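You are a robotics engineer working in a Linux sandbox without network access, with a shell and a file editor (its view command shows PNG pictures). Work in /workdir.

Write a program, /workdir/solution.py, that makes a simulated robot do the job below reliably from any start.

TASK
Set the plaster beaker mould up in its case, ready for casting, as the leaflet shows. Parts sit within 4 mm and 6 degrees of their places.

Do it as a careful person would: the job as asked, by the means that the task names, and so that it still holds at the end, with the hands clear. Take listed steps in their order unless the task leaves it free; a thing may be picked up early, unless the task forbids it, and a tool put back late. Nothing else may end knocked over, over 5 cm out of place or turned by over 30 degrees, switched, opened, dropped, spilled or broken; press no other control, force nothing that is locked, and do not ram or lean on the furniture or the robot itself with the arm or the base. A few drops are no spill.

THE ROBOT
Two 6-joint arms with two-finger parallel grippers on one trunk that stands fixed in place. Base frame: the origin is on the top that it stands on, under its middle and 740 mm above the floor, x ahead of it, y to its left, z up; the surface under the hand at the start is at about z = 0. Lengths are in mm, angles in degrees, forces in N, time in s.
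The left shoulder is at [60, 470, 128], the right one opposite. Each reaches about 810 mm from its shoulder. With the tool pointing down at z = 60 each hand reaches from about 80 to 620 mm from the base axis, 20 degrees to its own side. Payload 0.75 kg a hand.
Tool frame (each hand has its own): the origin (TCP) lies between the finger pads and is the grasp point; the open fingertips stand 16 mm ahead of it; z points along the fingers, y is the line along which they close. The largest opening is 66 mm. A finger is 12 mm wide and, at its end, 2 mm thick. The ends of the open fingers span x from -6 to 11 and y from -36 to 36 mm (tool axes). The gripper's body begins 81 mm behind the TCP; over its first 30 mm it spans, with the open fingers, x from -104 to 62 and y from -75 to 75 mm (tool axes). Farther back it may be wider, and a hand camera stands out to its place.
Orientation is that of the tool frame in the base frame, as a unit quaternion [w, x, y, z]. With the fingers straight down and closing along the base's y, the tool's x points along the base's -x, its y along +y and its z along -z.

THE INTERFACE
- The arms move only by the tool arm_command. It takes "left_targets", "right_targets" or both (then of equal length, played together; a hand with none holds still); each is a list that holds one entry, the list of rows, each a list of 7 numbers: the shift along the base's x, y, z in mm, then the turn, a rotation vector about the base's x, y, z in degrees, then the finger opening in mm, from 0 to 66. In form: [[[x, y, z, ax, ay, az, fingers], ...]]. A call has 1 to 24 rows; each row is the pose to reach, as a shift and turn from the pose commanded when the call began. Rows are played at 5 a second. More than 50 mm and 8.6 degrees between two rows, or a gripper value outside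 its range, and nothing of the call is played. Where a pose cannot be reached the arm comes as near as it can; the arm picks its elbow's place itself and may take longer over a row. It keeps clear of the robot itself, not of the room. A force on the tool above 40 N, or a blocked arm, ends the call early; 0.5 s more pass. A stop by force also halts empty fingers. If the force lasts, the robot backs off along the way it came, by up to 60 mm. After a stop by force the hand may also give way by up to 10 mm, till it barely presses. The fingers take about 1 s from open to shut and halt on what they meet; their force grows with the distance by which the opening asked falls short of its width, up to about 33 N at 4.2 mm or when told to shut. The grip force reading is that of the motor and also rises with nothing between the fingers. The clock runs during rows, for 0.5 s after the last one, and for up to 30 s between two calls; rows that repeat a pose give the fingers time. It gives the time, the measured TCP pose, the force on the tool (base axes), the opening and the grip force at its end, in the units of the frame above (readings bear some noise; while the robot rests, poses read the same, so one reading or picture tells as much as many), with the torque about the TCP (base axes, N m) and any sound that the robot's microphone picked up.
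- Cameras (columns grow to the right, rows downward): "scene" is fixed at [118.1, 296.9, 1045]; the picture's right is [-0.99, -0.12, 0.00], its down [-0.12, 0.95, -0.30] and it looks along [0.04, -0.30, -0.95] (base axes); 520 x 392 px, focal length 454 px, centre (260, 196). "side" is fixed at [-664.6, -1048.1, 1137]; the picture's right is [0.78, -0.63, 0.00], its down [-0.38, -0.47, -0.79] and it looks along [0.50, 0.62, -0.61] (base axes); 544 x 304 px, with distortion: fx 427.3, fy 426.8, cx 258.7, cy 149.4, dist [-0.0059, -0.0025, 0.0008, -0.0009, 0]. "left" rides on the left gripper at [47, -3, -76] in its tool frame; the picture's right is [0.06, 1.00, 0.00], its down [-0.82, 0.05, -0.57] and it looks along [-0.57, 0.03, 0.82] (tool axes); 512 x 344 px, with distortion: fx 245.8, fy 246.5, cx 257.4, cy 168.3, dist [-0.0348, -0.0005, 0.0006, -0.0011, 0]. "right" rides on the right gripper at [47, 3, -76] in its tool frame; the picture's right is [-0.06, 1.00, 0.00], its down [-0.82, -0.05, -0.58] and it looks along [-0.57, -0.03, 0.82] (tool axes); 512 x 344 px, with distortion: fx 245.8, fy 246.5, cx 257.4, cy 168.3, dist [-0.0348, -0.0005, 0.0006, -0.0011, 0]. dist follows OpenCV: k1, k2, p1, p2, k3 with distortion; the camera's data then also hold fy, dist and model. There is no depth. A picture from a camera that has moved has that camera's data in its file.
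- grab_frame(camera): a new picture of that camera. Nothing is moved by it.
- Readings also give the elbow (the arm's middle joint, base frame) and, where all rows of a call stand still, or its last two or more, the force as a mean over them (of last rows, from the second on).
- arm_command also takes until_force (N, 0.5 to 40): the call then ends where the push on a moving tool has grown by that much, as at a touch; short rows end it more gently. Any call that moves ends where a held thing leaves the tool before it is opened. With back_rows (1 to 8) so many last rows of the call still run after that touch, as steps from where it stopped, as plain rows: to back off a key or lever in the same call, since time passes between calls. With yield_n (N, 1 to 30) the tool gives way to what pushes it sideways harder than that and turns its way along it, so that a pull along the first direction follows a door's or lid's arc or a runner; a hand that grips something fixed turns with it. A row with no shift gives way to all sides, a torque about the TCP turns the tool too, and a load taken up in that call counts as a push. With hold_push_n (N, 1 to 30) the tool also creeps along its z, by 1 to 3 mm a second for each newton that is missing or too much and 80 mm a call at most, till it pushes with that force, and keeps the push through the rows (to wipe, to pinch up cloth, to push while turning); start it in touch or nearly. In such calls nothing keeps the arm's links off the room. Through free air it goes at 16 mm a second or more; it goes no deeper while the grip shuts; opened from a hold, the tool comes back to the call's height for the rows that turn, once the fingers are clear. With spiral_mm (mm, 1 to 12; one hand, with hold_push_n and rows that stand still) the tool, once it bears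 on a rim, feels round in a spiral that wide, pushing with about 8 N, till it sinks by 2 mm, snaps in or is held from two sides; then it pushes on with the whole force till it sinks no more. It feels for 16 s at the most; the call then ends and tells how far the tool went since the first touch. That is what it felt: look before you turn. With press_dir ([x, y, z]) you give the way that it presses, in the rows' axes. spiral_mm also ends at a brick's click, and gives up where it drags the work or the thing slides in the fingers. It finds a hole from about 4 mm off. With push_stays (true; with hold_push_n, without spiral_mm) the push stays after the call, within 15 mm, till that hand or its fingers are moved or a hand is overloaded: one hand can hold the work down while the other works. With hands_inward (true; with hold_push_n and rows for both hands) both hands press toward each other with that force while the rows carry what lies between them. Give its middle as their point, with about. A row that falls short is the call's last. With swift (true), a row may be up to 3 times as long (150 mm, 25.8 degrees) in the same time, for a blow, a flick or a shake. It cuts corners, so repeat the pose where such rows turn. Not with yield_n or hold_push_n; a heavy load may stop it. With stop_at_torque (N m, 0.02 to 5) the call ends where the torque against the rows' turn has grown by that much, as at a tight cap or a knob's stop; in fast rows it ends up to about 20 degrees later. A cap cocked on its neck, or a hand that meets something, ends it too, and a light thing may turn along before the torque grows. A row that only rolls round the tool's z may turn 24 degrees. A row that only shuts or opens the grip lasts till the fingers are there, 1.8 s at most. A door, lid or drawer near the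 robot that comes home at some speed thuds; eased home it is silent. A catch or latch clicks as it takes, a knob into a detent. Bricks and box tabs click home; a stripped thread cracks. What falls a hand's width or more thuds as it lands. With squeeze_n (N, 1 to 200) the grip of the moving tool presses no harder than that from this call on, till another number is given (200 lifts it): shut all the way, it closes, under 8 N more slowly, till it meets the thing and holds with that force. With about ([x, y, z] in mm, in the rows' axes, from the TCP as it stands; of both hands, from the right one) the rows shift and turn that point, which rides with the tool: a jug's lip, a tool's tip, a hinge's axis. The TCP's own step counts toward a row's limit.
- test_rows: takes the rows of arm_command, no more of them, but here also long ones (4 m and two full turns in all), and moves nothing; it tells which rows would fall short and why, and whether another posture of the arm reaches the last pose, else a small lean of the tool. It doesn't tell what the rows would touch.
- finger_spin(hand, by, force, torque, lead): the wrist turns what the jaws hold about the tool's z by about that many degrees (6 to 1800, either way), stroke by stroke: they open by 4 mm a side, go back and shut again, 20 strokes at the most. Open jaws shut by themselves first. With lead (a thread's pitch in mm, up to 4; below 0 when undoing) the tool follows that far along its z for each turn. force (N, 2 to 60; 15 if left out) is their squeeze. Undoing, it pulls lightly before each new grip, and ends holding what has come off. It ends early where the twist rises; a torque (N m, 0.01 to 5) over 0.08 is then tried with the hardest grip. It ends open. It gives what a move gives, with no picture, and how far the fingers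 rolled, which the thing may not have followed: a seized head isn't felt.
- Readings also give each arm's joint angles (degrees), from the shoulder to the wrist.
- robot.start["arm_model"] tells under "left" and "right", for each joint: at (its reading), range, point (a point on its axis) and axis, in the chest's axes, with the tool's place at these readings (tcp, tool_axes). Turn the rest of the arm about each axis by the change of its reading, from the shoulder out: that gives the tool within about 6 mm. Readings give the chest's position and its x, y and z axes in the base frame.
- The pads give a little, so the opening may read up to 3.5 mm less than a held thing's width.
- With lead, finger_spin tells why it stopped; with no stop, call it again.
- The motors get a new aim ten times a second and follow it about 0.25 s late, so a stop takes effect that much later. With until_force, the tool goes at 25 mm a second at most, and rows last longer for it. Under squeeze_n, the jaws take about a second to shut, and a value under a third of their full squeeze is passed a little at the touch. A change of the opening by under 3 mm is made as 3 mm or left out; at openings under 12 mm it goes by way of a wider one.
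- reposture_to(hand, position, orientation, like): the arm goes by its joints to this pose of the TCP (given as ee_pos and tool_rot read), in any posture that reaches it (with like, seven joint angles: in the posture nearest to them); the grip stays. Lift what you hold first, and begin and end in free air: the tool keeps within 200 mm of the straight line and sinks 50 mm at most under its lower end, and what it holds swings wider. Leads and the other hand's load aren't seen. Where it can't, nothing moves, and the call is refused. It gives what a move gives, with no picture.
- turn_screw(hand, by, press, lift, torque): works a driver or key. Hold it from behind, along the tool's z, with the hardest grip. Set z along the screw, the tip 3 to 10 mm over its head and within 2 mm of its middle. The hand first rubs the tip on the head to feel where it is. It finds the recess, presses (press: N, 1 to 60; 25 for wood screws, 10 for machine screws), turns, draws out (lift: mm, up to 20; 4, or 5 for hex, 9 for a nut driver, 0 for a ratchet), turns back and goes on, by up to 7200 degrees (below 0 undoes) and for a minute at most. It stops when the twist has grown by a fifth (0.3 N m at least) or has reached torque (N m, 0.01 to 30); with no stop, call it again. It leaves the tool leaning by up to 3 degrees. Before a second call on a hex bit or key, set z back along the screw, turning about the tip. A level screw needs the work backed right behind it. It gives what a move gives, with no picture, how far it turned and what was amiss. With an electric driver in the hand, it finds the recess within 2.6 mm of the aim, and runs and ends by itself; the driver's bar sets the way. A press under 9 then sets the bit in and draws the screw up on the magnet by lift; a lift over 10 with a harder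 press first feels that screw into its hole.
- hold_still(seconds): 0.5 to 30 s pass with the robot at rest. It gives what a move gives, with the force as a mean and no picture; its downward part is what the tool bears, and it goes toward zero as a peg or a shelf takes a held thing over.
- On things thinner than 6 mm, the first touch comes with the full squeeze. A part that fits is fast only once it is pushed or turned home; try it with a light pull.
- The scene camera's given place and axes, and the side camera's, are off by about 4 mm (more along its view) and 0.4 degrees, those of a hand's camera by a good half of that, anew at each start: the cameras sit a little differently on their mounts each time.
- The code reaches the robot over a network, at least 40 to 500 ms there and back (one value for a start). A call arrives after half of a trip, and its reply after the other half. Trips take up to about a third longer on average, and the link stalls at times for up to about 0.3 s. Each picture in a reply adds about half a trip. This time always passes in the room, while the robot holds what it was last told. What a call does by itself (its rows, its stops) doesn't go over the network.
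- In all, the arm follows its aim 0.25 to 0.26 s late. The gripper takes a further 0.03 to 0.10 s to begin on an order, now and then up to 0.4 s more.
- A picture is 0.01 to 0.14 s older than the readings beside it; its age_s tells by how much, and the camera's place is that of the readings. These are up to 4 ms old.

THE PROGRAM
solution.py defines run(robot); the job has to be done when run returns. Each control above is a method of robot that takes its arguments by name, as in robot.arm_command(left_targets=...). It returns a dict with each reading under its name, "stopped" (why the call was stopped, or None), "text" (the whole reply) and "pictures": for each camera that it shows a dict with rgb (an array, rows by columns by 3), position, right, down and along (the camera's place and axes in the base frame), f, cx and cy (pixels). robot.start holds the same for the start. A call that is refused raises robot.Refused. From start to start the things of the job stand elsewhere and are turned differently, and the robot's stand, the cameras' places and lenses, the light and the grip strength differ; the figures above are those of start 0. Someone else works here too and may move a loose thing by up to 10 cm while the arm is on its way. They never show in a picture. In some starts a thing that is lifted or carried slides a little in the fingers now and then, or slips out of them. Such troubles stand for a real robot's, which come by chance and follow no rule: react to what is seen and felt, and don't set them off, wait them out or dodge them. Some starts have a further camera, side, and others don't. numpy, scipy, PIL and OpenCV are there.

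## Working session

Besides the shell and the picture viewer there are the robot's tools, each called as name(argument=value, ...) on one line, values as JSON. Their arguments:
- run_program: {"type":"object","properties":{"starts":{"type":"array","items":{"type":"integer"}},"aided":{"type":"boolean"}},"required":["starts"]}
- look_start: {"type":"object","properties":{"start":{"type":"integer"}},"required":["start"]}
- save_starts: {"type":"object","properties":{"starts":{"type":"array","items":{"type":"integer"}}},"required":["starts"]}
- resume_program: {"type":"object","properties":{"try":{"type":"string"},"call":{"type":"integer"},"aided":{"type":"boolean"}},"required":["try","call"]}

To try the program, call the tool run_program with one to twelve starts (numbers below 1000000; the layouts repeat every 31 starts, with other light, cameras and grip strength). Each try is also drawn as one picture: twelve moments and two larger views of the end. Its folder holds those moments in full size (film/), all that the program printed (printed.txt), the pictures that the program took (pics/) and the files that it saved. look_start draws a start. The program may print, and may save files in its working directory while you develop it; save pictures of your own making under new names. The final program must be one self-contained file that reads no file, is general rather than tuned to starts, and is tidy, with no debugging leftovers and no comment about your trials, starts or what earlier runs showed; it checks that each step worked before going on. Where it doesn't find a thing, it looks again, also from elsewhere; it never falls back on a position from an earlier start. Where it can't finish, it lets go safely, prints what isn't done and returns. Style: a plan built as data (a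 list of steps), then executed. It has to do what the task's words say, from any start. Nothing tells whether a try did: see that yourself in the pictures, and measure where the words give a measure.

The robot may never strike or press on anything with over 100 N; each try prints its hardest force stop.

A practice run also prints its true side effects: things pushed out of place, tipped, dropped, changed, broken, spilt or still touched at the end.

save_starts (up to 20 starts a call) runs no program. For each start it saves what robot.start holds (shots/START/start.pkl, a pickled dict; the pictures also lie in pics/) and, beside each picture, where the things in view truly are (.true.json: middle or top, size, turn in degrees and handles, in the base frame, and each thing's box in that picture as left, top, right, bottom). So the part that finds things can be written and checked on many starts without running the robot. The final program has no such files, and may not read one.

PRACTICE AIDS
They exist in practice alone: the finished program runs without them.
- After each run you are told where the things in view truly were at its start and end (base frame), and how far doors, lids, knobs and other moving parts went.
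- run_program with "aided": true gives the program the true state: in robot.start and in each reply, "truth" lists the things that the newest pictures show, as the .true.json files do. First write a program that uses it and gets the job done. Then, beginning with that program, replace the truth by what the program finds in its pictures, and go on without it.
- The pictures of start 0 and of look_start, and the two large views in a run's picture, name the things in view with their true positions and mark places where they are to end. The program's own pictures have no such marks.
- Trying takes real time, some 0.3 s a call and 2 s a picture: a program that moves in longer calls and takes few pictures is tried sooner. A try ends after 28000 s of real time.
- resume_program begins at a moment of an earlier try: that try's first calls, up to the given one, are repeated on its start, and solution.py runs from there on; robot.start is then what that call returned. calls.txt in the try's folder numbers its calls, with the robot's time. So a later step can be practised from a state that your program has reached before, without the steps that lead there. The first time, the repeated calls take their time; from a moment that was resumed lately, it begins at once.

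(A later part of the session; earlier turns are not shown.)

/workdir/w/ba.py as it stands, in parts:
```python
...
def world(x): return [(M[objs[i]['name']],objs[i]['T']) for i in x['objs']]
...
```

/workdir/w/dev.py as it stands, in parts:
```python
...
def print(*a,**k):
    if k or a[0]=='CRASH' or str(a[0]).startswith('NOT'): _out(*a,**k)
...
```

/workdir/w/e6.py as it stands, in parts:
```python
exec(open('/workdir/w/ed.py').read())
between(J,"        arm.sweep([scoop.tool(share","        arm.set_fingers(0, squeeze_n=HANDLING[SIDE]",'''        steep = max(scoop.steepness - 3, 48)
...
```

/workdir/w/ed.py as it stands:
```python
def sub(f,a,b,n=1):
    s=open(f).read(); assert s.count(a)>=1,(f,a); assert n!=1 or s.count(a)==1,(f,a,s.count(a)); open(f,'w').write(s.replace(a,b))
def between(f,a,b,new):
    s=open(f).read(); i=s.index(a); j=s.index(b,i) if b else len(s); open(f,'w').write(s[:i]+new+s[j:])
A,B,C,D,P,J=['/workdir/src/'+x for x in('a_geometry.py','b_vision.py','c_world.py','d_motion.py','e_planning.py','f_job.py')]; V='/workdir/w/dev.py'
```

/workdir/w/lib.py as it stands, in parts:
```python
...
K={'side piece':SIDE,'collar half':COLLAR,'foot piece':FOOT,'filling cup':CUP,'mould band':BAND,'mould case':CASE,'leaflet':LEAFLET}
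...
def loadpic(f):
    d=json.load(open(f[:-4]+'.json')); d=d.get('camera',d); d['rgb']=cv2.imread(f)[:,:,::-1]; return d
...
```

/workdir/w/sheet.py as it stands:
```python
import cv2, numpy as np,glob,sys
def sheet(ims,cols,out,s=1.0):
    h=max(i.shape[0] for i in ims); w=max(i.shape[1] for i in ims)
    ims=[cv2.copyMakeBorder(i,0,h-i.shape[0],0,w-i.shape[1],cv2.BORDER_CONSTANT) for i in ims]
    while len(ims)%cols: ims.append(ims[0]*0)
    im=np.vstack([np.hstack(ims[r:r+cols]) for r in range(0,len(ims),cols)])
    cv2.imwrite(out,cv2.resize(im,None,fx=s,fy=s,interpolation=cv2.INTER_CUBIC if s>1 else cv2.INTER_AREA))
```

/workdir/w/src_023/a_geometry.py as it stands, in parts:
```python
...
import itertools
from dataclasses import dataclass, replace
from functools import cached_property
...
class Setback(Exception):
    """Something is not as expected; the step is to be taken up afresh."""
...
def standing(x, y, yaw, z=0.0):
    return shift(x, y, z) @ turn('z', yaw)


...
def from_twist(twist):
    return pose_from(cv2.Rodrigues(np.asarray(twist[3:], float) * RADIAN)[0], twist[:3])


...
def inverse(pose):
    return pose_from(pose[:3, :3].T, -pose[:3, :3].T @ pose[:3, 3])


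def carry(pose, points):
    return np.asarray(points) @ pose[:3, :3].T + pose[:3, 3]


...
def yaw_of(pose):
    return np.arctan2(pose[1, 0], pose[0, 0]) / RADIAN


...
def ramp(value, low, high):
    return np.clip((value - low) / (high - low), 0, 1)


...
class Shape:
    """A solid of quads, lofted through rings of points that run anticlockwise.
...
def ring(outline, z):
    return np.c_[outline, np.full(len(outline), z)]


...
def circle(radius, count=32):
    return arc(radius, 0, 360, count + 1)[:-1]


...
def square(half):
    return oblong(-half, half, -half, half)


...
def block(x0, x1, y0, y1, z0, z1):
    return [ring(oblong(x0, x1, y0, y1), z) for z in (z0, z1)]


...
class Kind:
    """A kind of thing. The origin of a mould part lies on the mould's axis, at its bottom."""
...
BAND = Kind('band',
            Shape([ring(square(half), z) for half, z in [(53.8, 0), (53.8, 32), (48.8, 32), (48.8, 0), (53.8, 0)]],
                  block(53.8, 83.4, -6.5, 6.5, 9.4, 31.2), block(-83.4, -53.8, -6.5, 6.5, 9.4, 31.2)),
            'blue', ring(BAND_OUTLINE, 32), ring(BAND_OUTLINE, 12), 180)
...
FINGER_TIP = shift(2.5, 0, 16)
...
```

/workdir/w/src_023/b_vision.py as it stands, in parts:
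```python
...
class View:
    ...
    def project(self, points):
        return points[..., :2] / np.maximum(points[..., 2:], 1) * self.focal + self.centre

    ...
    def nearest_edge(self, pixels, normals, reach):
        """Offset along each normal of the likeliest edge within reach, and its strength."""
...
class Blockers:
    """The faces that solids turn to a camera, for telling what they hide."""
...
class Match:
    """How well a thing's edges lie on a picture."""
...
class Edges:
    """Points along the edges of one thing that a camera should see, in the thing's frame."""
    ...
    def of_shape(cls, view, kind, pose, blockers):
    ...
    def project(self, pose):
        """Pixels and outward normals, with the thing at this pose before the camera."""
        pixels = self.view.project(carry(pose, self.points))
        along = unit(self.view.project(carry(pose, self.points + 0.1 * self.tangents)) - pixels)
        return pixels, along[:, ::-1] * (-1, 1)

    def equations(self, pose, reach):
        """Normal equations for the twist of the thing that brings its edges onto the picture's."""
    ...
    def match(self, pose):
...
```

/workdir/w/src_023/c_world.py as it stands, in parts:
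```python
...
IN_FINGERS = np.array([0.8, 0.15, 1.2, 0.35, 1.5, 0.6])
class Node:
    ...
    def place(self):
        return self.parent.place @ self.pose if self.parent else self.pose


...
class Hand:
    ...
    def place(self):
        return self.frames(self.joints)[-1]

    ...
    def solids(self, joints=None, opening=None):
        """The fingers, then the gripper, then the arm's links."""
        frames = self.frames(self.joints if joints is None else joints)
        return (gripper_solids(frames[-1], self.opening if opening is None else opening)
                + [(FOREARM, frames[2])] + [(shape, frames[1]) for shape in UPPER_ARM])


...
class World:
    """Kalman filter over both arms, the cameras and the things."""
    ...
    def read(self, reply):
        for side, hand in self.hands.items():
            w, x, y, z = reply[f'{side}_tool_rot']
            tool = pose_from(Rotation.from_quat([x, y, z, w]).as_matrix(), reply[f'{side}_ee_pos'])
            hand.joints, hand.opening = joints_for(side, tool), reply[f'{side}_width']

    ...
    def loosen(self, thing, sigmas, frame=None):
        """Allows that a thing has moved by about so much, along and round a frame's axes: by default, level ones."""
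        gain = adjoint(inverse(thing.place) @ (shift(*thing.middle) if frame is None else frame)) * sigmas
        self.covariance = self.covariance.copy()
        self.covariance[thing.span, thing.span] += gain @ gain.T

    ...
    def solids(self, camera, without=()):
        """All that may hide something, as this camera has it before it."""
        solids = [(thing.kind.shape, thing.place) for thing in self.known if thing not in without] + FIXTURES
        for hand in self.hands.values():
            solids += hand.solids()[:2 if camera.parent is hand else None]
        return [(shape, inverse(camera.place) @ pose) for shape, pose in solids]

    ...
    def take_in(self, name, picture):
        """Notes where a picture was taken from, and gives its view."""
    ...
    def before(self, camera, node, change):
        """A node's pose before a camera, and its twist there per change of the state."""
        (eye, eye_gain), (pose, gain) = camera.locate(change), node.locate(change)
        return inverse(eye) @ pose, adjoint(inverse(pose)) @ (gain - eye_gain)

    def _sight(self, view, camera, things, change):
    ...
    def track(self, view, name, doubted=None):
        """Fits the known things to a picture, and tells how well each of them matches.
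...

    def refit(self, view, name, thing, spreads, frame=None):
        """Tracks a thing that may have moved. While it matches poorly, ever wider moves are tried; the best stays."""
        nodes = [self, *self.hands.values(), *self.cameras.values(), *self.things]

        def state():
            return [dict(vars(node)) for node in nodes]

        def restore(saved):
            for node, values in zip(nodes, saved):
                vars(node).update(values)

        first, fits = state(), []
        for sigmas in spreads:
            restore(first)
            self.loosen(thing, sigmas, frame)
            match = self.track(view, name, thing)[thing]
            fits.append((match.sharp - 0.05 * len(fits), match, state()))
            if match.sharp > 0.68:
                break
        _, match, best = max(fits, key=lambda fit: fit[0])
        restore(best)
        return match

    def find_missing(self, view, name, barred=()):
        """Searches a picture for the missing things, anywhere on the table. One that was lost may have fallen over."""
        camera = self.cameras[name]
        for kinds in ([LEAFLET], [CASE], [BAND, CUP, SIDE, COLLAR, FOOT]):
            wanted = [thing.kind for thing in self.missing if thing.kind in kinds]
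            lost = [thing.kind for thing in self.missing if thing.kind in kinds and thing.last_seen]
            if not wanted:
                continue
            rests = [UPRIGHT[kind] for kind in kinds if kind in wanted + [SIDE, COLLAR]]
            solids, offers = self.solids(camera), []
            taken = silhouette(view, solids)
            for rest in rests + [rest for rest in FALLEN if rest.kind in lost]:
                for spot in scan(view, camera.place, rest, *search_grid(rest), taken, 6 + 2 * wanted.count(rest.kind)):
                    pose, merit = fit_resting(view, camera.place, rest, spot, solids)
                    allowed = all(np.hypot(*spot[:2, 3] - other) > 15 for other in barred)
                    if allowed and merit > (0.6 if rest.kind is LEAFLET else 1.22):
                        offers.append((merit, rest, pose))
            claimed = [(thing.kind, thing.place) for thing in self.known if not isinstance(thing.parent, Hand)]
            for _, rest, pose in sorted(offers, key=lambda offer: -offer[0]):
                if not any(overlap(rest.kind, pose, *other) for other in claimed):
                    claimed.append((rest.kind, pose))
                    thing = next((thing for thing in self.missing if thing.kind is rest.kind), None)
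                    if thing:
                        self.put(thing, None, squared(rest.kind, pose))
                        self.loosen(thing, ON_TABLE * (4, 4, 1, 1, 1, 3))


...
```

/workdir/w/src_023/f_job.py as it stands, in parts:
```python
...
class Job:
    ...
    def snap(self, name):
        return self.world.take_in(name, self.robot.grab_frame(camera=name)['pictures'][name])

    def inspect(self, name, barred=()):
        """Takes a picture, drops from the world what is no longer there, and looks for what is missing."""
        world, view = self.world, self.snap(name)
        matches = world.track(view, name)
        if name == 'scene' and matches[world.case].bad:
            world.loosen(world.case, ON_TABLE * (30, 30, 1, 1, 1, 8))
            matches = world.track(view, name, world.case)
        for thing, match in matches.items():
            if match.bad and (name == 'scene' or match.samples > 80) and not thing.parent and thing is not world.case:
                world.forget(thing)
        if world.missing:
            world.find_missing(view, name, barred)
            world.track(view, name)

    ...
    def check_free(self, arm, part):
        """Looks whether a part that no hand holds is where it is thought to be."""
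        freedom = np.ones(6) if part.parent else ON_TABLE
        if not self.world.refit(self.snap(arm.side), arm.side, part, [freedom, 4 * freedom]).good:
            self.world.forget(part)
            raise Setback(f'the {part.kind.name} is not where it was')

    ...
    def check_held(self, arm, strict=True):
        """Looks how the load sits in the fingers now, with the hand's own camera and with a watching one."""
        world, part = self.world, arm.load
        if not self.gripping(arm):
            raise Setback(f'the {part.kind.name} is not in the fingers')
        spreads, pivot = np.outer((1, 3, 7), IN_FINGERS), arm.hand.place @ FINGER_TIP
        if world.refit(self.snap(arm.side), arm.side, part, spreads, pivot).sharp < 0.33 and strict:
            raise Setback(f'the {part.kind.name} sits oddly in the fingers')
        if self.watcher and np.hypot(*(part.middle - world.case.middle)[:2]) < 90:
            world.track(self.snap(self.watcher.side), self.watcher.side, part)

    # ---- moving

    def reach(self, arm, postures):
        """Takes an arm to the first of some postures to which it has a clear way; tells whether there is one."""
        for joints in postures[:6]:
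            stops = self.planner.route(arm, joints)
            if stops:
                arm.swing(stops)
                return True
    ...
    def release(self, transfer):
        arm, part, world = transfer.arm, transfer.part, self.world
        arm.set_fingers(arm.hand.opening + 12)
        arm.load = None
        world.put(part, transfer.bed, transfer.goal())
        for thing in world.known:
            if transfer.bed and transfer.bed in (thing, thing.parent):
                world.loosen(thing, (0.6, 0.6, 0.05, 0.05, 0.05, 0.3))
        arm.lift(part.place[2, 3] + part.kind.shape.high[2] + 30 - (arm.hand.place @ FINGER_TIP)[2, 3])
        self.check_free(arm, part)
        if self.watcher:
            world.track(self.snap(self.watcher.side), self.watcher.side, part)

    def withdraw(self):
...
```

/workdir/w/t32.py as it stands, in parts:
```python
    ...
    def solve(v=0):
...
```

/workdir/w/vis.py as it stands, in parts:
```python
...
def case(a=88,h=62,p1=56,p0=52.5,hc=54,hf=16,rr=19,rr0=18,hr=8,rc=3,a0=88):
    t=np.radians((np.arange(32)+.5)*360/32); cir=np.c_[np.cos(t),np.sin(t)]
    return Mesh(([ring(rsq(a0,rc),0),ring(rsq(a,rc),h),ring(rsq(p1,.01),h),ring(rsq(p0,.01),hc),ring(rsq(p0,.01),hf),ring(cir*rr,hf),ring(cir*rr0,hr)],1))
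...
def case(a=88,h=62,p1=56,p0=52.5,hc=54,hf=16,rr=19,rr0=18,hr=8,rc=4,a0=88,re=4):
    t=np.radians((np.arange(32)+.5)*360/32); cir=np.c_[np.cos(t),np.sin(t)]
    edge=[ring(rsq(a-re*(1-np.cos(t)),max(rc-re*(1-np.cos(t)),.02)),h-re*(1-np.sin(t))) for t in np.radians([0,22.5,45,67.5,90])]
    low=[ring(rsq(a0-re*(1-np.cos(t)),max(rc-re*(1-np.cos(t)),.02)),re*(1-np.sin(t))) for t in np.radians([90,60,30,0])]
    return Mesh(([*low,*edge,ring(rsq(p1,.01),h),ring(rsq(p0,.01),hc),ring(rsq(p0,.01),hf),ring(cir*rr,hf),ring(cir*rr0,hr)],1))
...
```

```bash
cd /workdir && cat >> w/lib.py <<'E'
_W={}
def restore(d,s):
    if d not in _W: _W[d]=World(pickle.load(open(d+'/rec.pkl','rb'))[0])
    W=_W[d]; W.covariance=s['cov'].copy()
    for k,h in W.hands.items(): e,h.joints,h.opening,h.joints_seen=s['hands'][k]; h.errors=e.copy()
    for k,c in W.cameras.items(): c.pose=s['cams'][k]
    for t,(p,pose) in zip(W.things,s['things']): t.parent,t.pose=(None if p is None else W.case if p=='case' else W.hands[p]),pose
    return W
def tlist(t):
    if not t: return []
    if isinstance(t,dict): t=t.get('things',[x for v in t.values() if isinstance(v,list) for x in v])
    return [x for x in t if x.get('name') in K]
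_case={}
def terr(d,W,th,truth):
    T=tlist(truth); c=[t for t in T if K[t['name']] is th.kind]
    for t in T:
        if t['name']=='mould case': _case[d]=t
    if not c or d not in _case: return None
    cs=_case[d]; y=yaw_of(W.case.place); P=standing(*cs['centre'][:2],y+(cs['yaw']-y+45)%90-45)@inverse(W.case.place)@th.place
    m=carry(P,(th.kind.shape.low+th.kind.shape.high)/2); t=min(c,key=lambda t:np.linalg.norm(m-t['centre'])); p=th.kind.period or 1e-3
    return np.r_[(m-t['centre'])@P[:3,:3],(yaw_of(P)-t['yaw']+p/2)%p-p/2]
def looks(pat):
    for d in sorted(glob.glob('/workdir/runs/'+pat+'*')):
        if os.path.exists(d+'/looks.pkl'):
            for L in pickle.load(open(d+'/looks.pkl','rb')): yield d,L
def overlay(W,view,name,s=2):
    cam=W.cameras[name]; im=cv2.resize(np.ascontiguousarray(np.clip(view.rgb[:,:,::-1],0,255)).astype(np.uint8),None,fx=s,fy=s,interpolation=cv2.INTER_CUBIC)
    none=np.zeros(len(W.covariance))
    for th,e in W._sight(view,cam,W.known,none).items():
        px,_=e.project(W.before(cam,th,none)[0])
        for p,o in zip(px,e.outer): cv2.circle(im,tuple(int(round(v*16)) for v in (p+.5)*s-.5),14,(0,0,255) if o else (255,0,255),-1,cv2.LINE_AA,4)
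    return im
E
cat > w/t34.py <<'E'
exec(open('/workdir/w/lib.py').read())
S=[]
for d,L in looks('023'):
    if L['part']!=2 or not L['shots']: continue
    W=restore(d,L['state']); th=W.things[2]; name,f,tr=L['shots'][-1]
    v=W.take_in(name,loadpic(f)); W.loosen(th,np.ones(6)*1.5); m=W.track(v,name,th)[th]
    if m.sharp>0.55 and m.samples>100 and sum(s[0]==d for s in S)<9: cam=W.cameras[name]; S.append((d,v,inverse(cam.place)@th.place,W.solids(cam,[th])))
print(len(S))
def mk(p):
    o,i,h,L,w,z0,z1=p
    return Kind('b',Shape([ring(square(a),z) for a,z in[(o,0),(o,h),(i,h),(i,0),(o,0)]],block(o,L,-w,w,z0,z1),block(-L,-o,-w,w,z0,z1)),'blue',None,None,180)
def score(p):
    k=mk(p); t=[]
    for d,v,pose,sol in S:
        e=Edges.of_shape(v,k,pose,Blockers(sol+[(k.shape,pose)]))
        for r in(4,3,2,2):
            A,b=e.equations(pose,r); pose=pose@from_twist(np.linalg.solve(A+0.3*np.eye(6),b))
        px,n=e.project(pose); off,st=v.nearest_edge(px,n,3); t.append((np.mean(np.exp(-off**2/(2*.6**2))*ramp(st,1,3)),e.match(pose).sharp))
    return np.mean(t,0)
p=np.array([53.8,48.8,32,83.4,6.5,9.4,31.2]); best=score(p); print(best)
for step in(.5,.25):
    for j in range(1,7):
        for sg in(1,-1):
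            while True:
                q=p.copy(); q[j]+=sg*step; s=score(q)
                if s[0]<=best[0]: break
                p,best=q,s
    print(p,best,flush=True)
E
python w/t34.py
```

```text
51
[ 0.63  0.78]
[ 53.80  48.80  31.50  83.90   7.00   9.40  31.20] [ 0.66  0.82]
[ 53.80  49.05  31.50  84.15   6.75   9.40  31.45] [ 0.67  0.83]
```

```bash
cd /workdir && cat > w/t35.py <<'E'
exec(open('/workdir/w/lib.py').read())
if len(sys.argv)>3: exec(sys.argv[3])
R={}; t0=time.time()
for d,L in looks(sys.argv[1]):
    W=restore(d,L['state']); th=W.things[L['part']]
    for s in L['shots']: terr(d,W,th,s[2])
    if L['what']!='check_held' or not L['shots'] or th.kind.name[:2] not in sys.argv[2]: continue
    hand=W.hands[L['side']]; sp=np.outer((1,3,7),IN_FINGERS)
    if 'old' in sys.argv[2]:
        (n,f,_),*rest=L['shots']; m=W.refit(W.take_in(n,loadpic(f)),n,th,sp,hand.place@FINGER_TIP)
        for n,f,_ in rest: W.track(W.take_in(n,loadpic(f)),n,th)
    else:
        m=W.refit({n:W.take_in(n,loadpic(f)) for n,f,_ in L['shots']},th,sp,hand.place@FINGER_TIP)
    e=[x for x in(terr(d,W,th,s[2]) for s in L['shots']) if x is not None]
    if e: R.setdefault((th.kind.name,len(L['shots'])),[]).append((np.linalg.norm(e[0][:3]),m.sharp,d[-2:],L['call']))
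for k,v in sorted(R.items()):
    e=np.array([x[0] for x in v]); print(k,len(e),'med %.2f p90 %.2f >2.5: %d'%(np.median(e),np.percentile(e,90),(e>2.5).sum()),'sharp',np.percentile([x[1] for x in v],[0,10,50]),[(x[2],x[3],round(float(x[0]),1)) for x in v if x[0]>3][:8])
print(time.time()-t0)
E
python w/t35.py 023 old,ba,si,co,fo,fi; cat > w/e7.py <<'E'
exec(open('/workdir/w/ed.py').read())
sub(A,'''[(53.8, 0), (53.8, 32), (48.8, 32), (48.8, 0), (53.8, 0)]],
                  block(53.8, 83.4, -6.5, 6.5, 9.4, 31.2), block(-83.4, -53.8, -6.5, 6.5, 9.4, 31.2)),''','''
                   [(53.6, 0.3), (53.6, 31.7), (48.8, 31.7), (48.8, 0.3), (53.6, 0.3)]],
                  block(53.6, 83.7, -6.7, 6.7, 9.7, 31.6), block(-83.7, -53.6, -6.7, 6.7, 9.7, 31.6)),''')
sub(A,"for half, z in \n","for half, z in\n")
between(C,"    def refit(self","    def find_missing",'''    def _match(self, views, thing):
        """How well a thing matches, on average, in those of some views that show it."""
        none, matches = np.zeros(len(self.covariance)), []
        for name, view in views.items():
            for edges in self._sight(view, self.cameras[name], [thing], none).values():
                matches.append(astuple(edges.match(self.before(self.cameras[name], thing, none)[0])))
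        return Match(*np.average(matches, 0, [match[0] for match in matches])) if matches else Match()

    def refit(self, views, thing, spreads, frame=None):
        """Tracks a thing that may have moved, in views given by their cameras' names.

        While it matches poorly, ever wider moves are tried, led by one view or the other. The best fit stays.
        """
        nodes = [self, *self.hands.values(), *self.cameras.values(), *self.things]

        def state():
            return [dict(vars(node)) for node in nodes]

        def restore(saved):
            for node, values in zip(nodes, saved):
                vars(node).update(values)

        first, fits = state(), []
        for (width, sigmas), names in itertools.product(enumerate(spreads), itertools.permutations(views)):
            restore(first)
            self.loosen(thing, sigmas, frame)
            for name in names:
                self.track(views[name], name, thing)
            match = self._match(views, thing)
            fits.append((match.sharp + 0.3 * match.filled - 0.06 * width, match, state()))
            if match.sharp > 0.68:
                break
        _, match, best = max(fits, key=lambda fit: fit[0])
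        restore(best)
        return match

''')
sub(A,"import dataclass, replace","import astuple, dataclass, replace")
sub(J,"self.world.refit(self.snap(arm.side), arm.side, part, [freedom, 4 * freedom])","self.world.refit(self.views(arm), part, [freedom, 4 * freedom])")
between(J,"        if world.refit(self.snap(arm.side)","    # ---- moving",'''        if world.refit(self.views(arm), part, spreads, pivot).sharp < 0.33 and strict:
            raise Setback(f'the {part.kind.name} sits oddly in the fingers')

''')
sub(J,'''        if self.watcher:
            world.track(self.snap(self.watcher.side), self.watcher.side, part)
''','')
sub(J,'''    def inspect(self''','''    def views(self, arm):
        """New views from an arm's camera and from a watching one."""
        return {looker.side: self.snap(looker.side) for looker in (arm, self.watcher) if looker}

    def inspect(self''')
sub(J,"sits in the fingers now, with the hand's own camera and with a watching one.","sits in the fingers now.")
E
python w/e7.py; python w/t35.py 023 ba,si,co,fo,fi
```

```text
('band', 1) 14 med 1.51 p90 4.82 >2.5: 5 sharp [ 0.62  0.63  0.72] [('22', 395, 3.5), ('22', 467, 5.4), ('22', 469, 4.8), ('22', 471, 4.8), ('26', 355, 3.0)]
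('band', 2) 75 med 2.87 p90 5.77 >2.5: 38 sharp [ 0.51  0.59  0.69] [('22', 403, 5.9), ('22', 407, 5.2), ('22', 412, 4.9), ('22', 416, 5.1), ('22', 421, 5.7), ('22', 425, 5.5), ('22', 431, 5.3), ('22', 435, 5.7)]
('collar half', 1) 20 med 1.38 p90 3.04 >2.5: 3 sharp [ 0.87  0.90  0.96] [('21', 311, 3.3), ('22', 336, 3.1), ('22', 360, 3.0)]
('collar half', 2) 39 med 0.63 p90 1.25 >2.5: 0 sharp [ 0.80  0.88  0.95] []
('filling cup', 1) 6 med 0.83 p90 1.16 >2.5: 0 sharp [ 0.72  0.76  0.82] []
('filling cup', 2) 18 med 0.75 p90 1.14 >2.5: 0 sharp [ 0.75  0.76  0.80] []
('foot piece', 1) 8 med 1.51 p90 2.20 >2.5: 0 sharp [ 0.72  0.73  0.74] []
('foot piece', 2) 26 med 1.13 p90 1.80 >2.5: 2 sharp [ 0.57  0.58  0.66] []
('side piece', 1) 73 med 1.35 p90 2.79 >2.5: 10 sharp [ 0.67  0.74  0.82] [('21', 177, 3.2), ('21', 247, 3.5), ('t3', 121, 3.3), ('t3', 187, 3.0)]
('side piece', 2) 138 med 0.82 p90 1.29 >2.5: 2 sharp [ 0.59  0.73  0.83] [('21', 273, 3.2), ('22', 112, 3.6)]
237.5870840549469
('band', 1) 14 med 1.40 p90 5.07 >2.5: 4 sharp [ 0.72  0.74  0.78] [('22', 467, 5.1), ('22', 469, 4.9), ('22', 471, 5.2)]
('band', 2) 75 med 0.87 p90 1.55 >2.5: 2 sharp [ 0.66  0.71  0.77] [('22', 517, 4.4), ('41', 421, 3.1)]
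('collar half', 1) 20 med 1.37 p90 3.04 >2.5: 3 sharp [ 0.86  0.88  0.96] [('21', 311, 3.3), ('22', 336, 3.1), ('22', 360, 3.0)]
('collar half', 2) 39 med 0.63 p90 1.26 >2.5: 0 sharp [ 0.82  0.86  0.92] []
('filling cup', 1) 6 med 0.83 p90 1.14 >2.5: 0 sharp [ 0.72  0.76  0.81] []
('filling cup', 2) 18 med 0.72 p90 1.08 >2.5: 0 sharp [ 0.77  0.78  0.81] []
('foot piece', 1) 8 med 1.51 p90 2.20 >2.5: 0 sharp [ 0.71  0.71  0.74] []
('foot piece', 2) 26 med 0.93 p90 1.46 >2.5: 0 sharp [ 0.62  0.65  0.71] []
('side piece', 1) 73 med 1.35 p90 2.79 >2.5: 10 sharp [ 0.67  0.73  0.81] [('21', 177, 3.2), ('21', 247, 3.5), ('t3', 121, 3.3), ('t3', 187, 3.0)]
('side piece', 2) 138 med 0.79 p90 1.25 >2.5: 0 sharp [ 0.66  0.74  0.81] []
272.5894432067871
```

```bash
cd /workdir && ls && wc -l src/*.py && cat mk.sh && cat w/dev.py
```

```text
mk.sh
pics
runs
shots
solution.py
src
start0
w
  291 src/a_geometry.py
  312 src/b_vision.py
  402 src/c_world.py
  147 src/d_motion.py
  417 src/e_planning.py
  343 src/f_job.py
 1912 total
#!/bin/sh
cd /workdir; if [ "$1" = final ]; then cat src/[a-x]_*.py > solution.py; else cat src/[a-x]_*.py w/dev.py $1 > solution.py; fi; python -c "import ast;ast.parse(open('solution.py').read())"; wc -l solution.py

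# ================= development hooks (not part of the final program)
import pickle, time, traceback
np.set_printoptions(precision=1, suppress=True, linewidth=220, sign=' ', floatmode='fixed')
_K={'side piece':SIDE,'collar half':COLLAR,'foot piece':FOOT,'filling cup':CUP,'mould band':BAND,'mould case':CASE,'leaflet':LEAFLET}
_D=dict(n=0,truth=None,time=0,calls=0,rec=[],job=None)
_GIVEUP=2; _KEEP=False
_log=open('log.txt','w')
def _L(*a): print('%3d %4.0f'%(_D['calls'],_D['time']),*a,file=_log,flush=True)
class _Robot:
    def __init__(s,r): s.r=r; s.start=r.start; s.Refused=r.Refused
    def __getattr__(s,n):
        def f(**kw):
            try: r=getattr(s.r,n)(**kw)
            except Exception as e: _L('REFUSED',n,str(e)[:300]); raise
            _D['calls']+=1; _D['time']=r.get('time',_D['time']); _D['rec'].append((n,kw,r)); _D['load']=_D['job'] and [a.load and a.load.kind.name for a in _D['job'].arms]; r['load']=_D['load']
            if n=='grab_frame': _D['truth']=r.get('truth'); _D['rgb']=r['pictures'][kw['camera']]['rgb']
            else:
                _D['last']=r
                if r.get('stopped') or 'reach' in r['text'] or 'sound' in r['text'].lower() or 'heard' in r['text'].lower(): _L('REPLY',n,r.get('stopped'),[l for l in r['text'].split('\n') if not l.startswith(('left','right','chest','time','stopped'))])
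            return r
        return f
def _truthlist():
    t=_D['truth']
    if not t: return []
    if isinstance(t,dict): t=t.get('things',[x for v in t.values() if isinstance(v,list) for x in v])
    return [x for x in t if x.get('name') in _K]
def _mid(k): return (k.shape.low+k.shape.high)/2
def _err(W,th):
    """estimate minus truth, relative to the case when seen, in the thing's frame"""
    T=_truthlist(); c=[t for t in T if _K[t['name']] is th.kind]
    if not c: return None
    cs=[t for t in T if t['name']=='mould case']
    if cs: _D['case']=cs[0]
    fix=np.eye(4); cs=_D.get('case')
    if cs and W.case.pose is not None:
        y=yaw_of(W.case.place); fix=standing(*cs['centre'][:2],y+(cs['yaw']-y+45)%90-45)@inverse(W.case.place)
    P=fix@th.place; m=carry(P,_mid(th.kind)); t=min(c,key=lambda t:np.linalg.norm(m-t['centre'])); p=th.kind.period or 1e-3; _D['t']=t
    return np.r_[(m-t['centre'])@P[:3,:3],(yaw_of(P)-t['yaw']+p/2)%p-p/2]
def _overlay(W,view,name,s=2):
    cam=W.cameras[name]; im=cv2.resize(np.ascontiguousarray(np.clip(view.rgb[:,:,::-1],0,255)).astype(np.uint8),None,fx=s,fy=s,interpolation=cv2.INTER_CUBIC)
    none=np.zeros(len(W.covariance))
    for th,e in W._sight(view,cam,W.known,none).items():
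        px,_=e.project(W.before(cam,th,none)[0])
        for p,o in zip(px,e.outer): cv2.circle(im,tuple(int(round(v*16)) for v in (p+.5)*s-.5),14,(0,0,255) if o else (255,0,255),-1,cv2.LINE_AA,4)
    return im
_track=World.track
def _t(W,view,name,doubted=None):
    t0=time.process_time(); pre=None if doubted is None else doubted.place
    m=_track(W,view,name,doubted); _D['n']+=1; dt=time.process_time()-t0
    s=' '.join('%s%d:%d/%.0f/%.0f%s'%(t.kind.name[:2],W.things.index(t),x.samples,x.sharp*100,x.filled*100,'' if x.good else '!' if x.bad else '?') for t,x in m.items() if x.seen and (t is doubted or t is W.case or not x.good))
    if doubted is not None:
        mid=shift(*_mid(doubted.kind)); s+=' | chg %s'%to_twist(inverse(pre@mid)@doubted.place@mid); e=_err(W,doubted)
        if e is not None: s+=' err %s'%e+(' tilt %s'%_D['t']['tilt'] if _D['t']['tilt'] else '')
    _L('  pic%d %s %.1fs'%(_D['n'],name,dt),s)
    im=_overlay(W,view,name); cv2.putText(im,'%d %s'%(_D['n'],name),(8,26),0,.9,(0,255,255),2); cv2.imwrite('ov%03d.jpg'%_D['n'],im,[1,88])
    return m
World.track=_t
def _wrap(cls,name,after=None,before=None):
    f=getattr(cls,name)
    def g(s,*a,**k):
        if before: before(s,*a,**k)
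        t0=time.process_time(); r=f(s,*a,**k); _D['dt']=time.process_time()-t0
        if after: after(s,r,*a,**k)
        return r
    setattr(cls,name,g)
_wrap(World,'find_missing',lambda W,r,*a:_L('  find %.1fs missing'%_D['dt'],[t.kind.name for t in W.missing],'leaflet',None if W.leaflet.pose is None else np.r_[W.leaflet.middle[:2],yaw_of(W.leaflet.pose)],[(t['centre'][:2],t['yaw']) for t in _truthlist() if t['name']=='leaflet']))
_wrap(Job,'attempt',before=lambda J,st:_L('STEP',st.what))
_wrap(Job,'calibrate',lambda J,r:[_L('  errors',a.side,a.hand.errors[:12]) for a in J.arms])
_wrap(Planner,'transfer',lambda P,t,*a:_L(' transfer %.1fs'%_D['dt'],t.arm.side,t.part.kind.name,P.world.things.index(t.part),'at',t.part.middle,'tilt %.0f'%(180-lean_of(t.grip)),'to','case' if t.bed else t.seat[:2,3]))
def _slid(A,r,tools,*a,**k):
    l=_D['last']; _L('  slide miss',A.miss(tools[-1],FINGER_TIP[:3,3]),'F',np.array(l[A.side+'_force']),'w %.1f'%A.hand.opening)
_wrap(Arm,'slide',_slid)
_wrap(Arm,'trim',lambda A,r,tool,p,n:_L('  trim  miss',A.miss(tool,p)))
_wrap(Arm,'set_fingers',lambda A,r,o,**k:_L('  fingers',o,'->',A.hand.opening,_D['last'][A.side+'_finger_force']))
def _rel(J,r,t):
    if t.bed: _L(' RELEASED off',to_twist(inverse(t.seat@shift(*_mid(t.part.kind)))@t.part.pose@shift(*_mid(t.part.kind))),'lean %.1f'%lean_of(t.part.pose))
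_wrap(Job,'release',_rel)
_wrap(Job,'sink',lambda J,r,t,v,b:_L('  SINK' if r else '  STALL',t.part.kind.name,v,t.offsets.mean(0)))
_wrap(Job,'lower',lambda J,r,t,st,v,b:_L('  lower to',st[-1],b,'at',t.offsets.mean(0),'max %.1f'%t.offsets[:,2].max(),'rot',to_twist(inverse(t.goal())@t.part.place)[3:],'F',np.array(_D['last'][t.arm.side+'_force'])))
_wrap(Job,'start',before=lambda J:_D.update(job=J))
_wrap(Job,'watch',lambda J,r,t:_L('  watcher %.1fs'%_D['dt'],J.watcher and J.watcher.hand.place[:3,3]))
def _snap(J):
    W=J.world
    pickle.dump(dict(cov=W.covariance,err={k:h.errors for k,h in W.hands.items()},cams={k:c.pose for k,c in W.cameras.items()},mounts=W.mounts,things=[(t.parent is W.case,t.pose) for t in W.things],learnt=[a.learnt for a in J.arms],seated={PLAN.index(k):W.things.index(v) for k,v in J.seated.items()},start=J.robot.start if 'pictures' in J.robot.start and len(J.robot.start['pictures'])>2 else _D['start0'],cal=J.calibrated),open('snap%03d.pkl'%_D['calls'],'wb'))
    if _D.get('lost',0)>=_GIVEUP: raise RuntimeError('lost part')
_wrap(Job,'survey',before=_snap)
_init=Setback.__init__
def _sb(s,*a): Exception.__init__(s,*a); _D['lost']=_D.get('lost',0)+('not found' in a[0]); _L('SETBACK',*a)
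Setback.__init__=_sb
_out=print
def print(*a,**k):
    if k or a[0]=='CRASH' or str(a[0]).startswith('NOT'): _out(*a,**k)
def _load(robot,f):
    S=pickle.load(open(f,'rb')); now=robot.start; robot.start=S['start']; J=_Job(robot); W=J.world; _D.update(job=J,start0=S['start'],last=now)
    W.covariance=S['cov']; W.mounts=S['mounts']
    for k,h in W.hands.items(): h.errors=S['err'][k]
    for k,c in W.cameras.items(): c.pose=S['cams'][k]
    for t,(inc,p,*rest) in zip(W.things,S['things']): t.parent,t.pose=(W.case if inc else None),p; t.last_seen=None if p is not None else (200,0)
    W.read(robot.hold_still(seconds=0.5))
    for a,l in zip(J.arms,S['learnt']): a.learnt=l; a.anchor()
    J.seated={PLAN[k]:W.things[v] for k,v in S['seated'].items()}; J.started=True; J.calibrated=S['cal']
    return J
_Job=Job; _RESUME=None
_run=run
def run(robot):
    global Job
    if _RESUME: Job=lambda r:_load(r,_RESUME)
    try: _run(_Robot(robot))
    except Exception as e: _L('CRASH',traceback.format_exc()[-600:] if 'lost part' not in str(e) else e); print('CRASH',traceback.format_exc()[-300:] if 'lost part' not in str(e) else e)
    _L('END'); [r.pop('pictures',None) for _,_,r in _D['rec'] if not _KEEP]; print('calls',_D['calls']); pickle.dump((robot.start,_D['rec']),open('rec.pkl','wb'))
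def _tr(J,arm,part,tag):
    J.snap(arm.side); t=[t for t in _truthlist() if t['name']==part.kind.name]
    t=t and min(t,key=lambda t:np.linalg.norm(part.middle-t['centre']))
    _L('NOTE',tag,'w %.1f'%arm.hand.opening,'tip',(arm.hand.place@FINGER_TIP)[:3,3],t and {k:t[k] for k in('centre','yaw','tilt')})
_wrap(_Job,'scoop_up',before=lambda J,p,s:_L('NOTE scoop',s.arm.side,p.rest.tipped,s.steepness,s.tilt,s.yaw,p.middle))
_wrap(Planner,'shove',lambda P,s,p:_L('NOTE shove %.0fs'%_D['dt'],p.middle,'%.0f'%yaw_of(p.place),s and (s.arm.side,carry(s.move,p.middle),'%.0f'%yaw_of(s.move@p.place))))
_wrap(_Job,'look_closely',lambda J,r,p:_L('NOTE lies',p.rest.tipped,p.middle,'%.0f'%yaw_of(p.place)))
```

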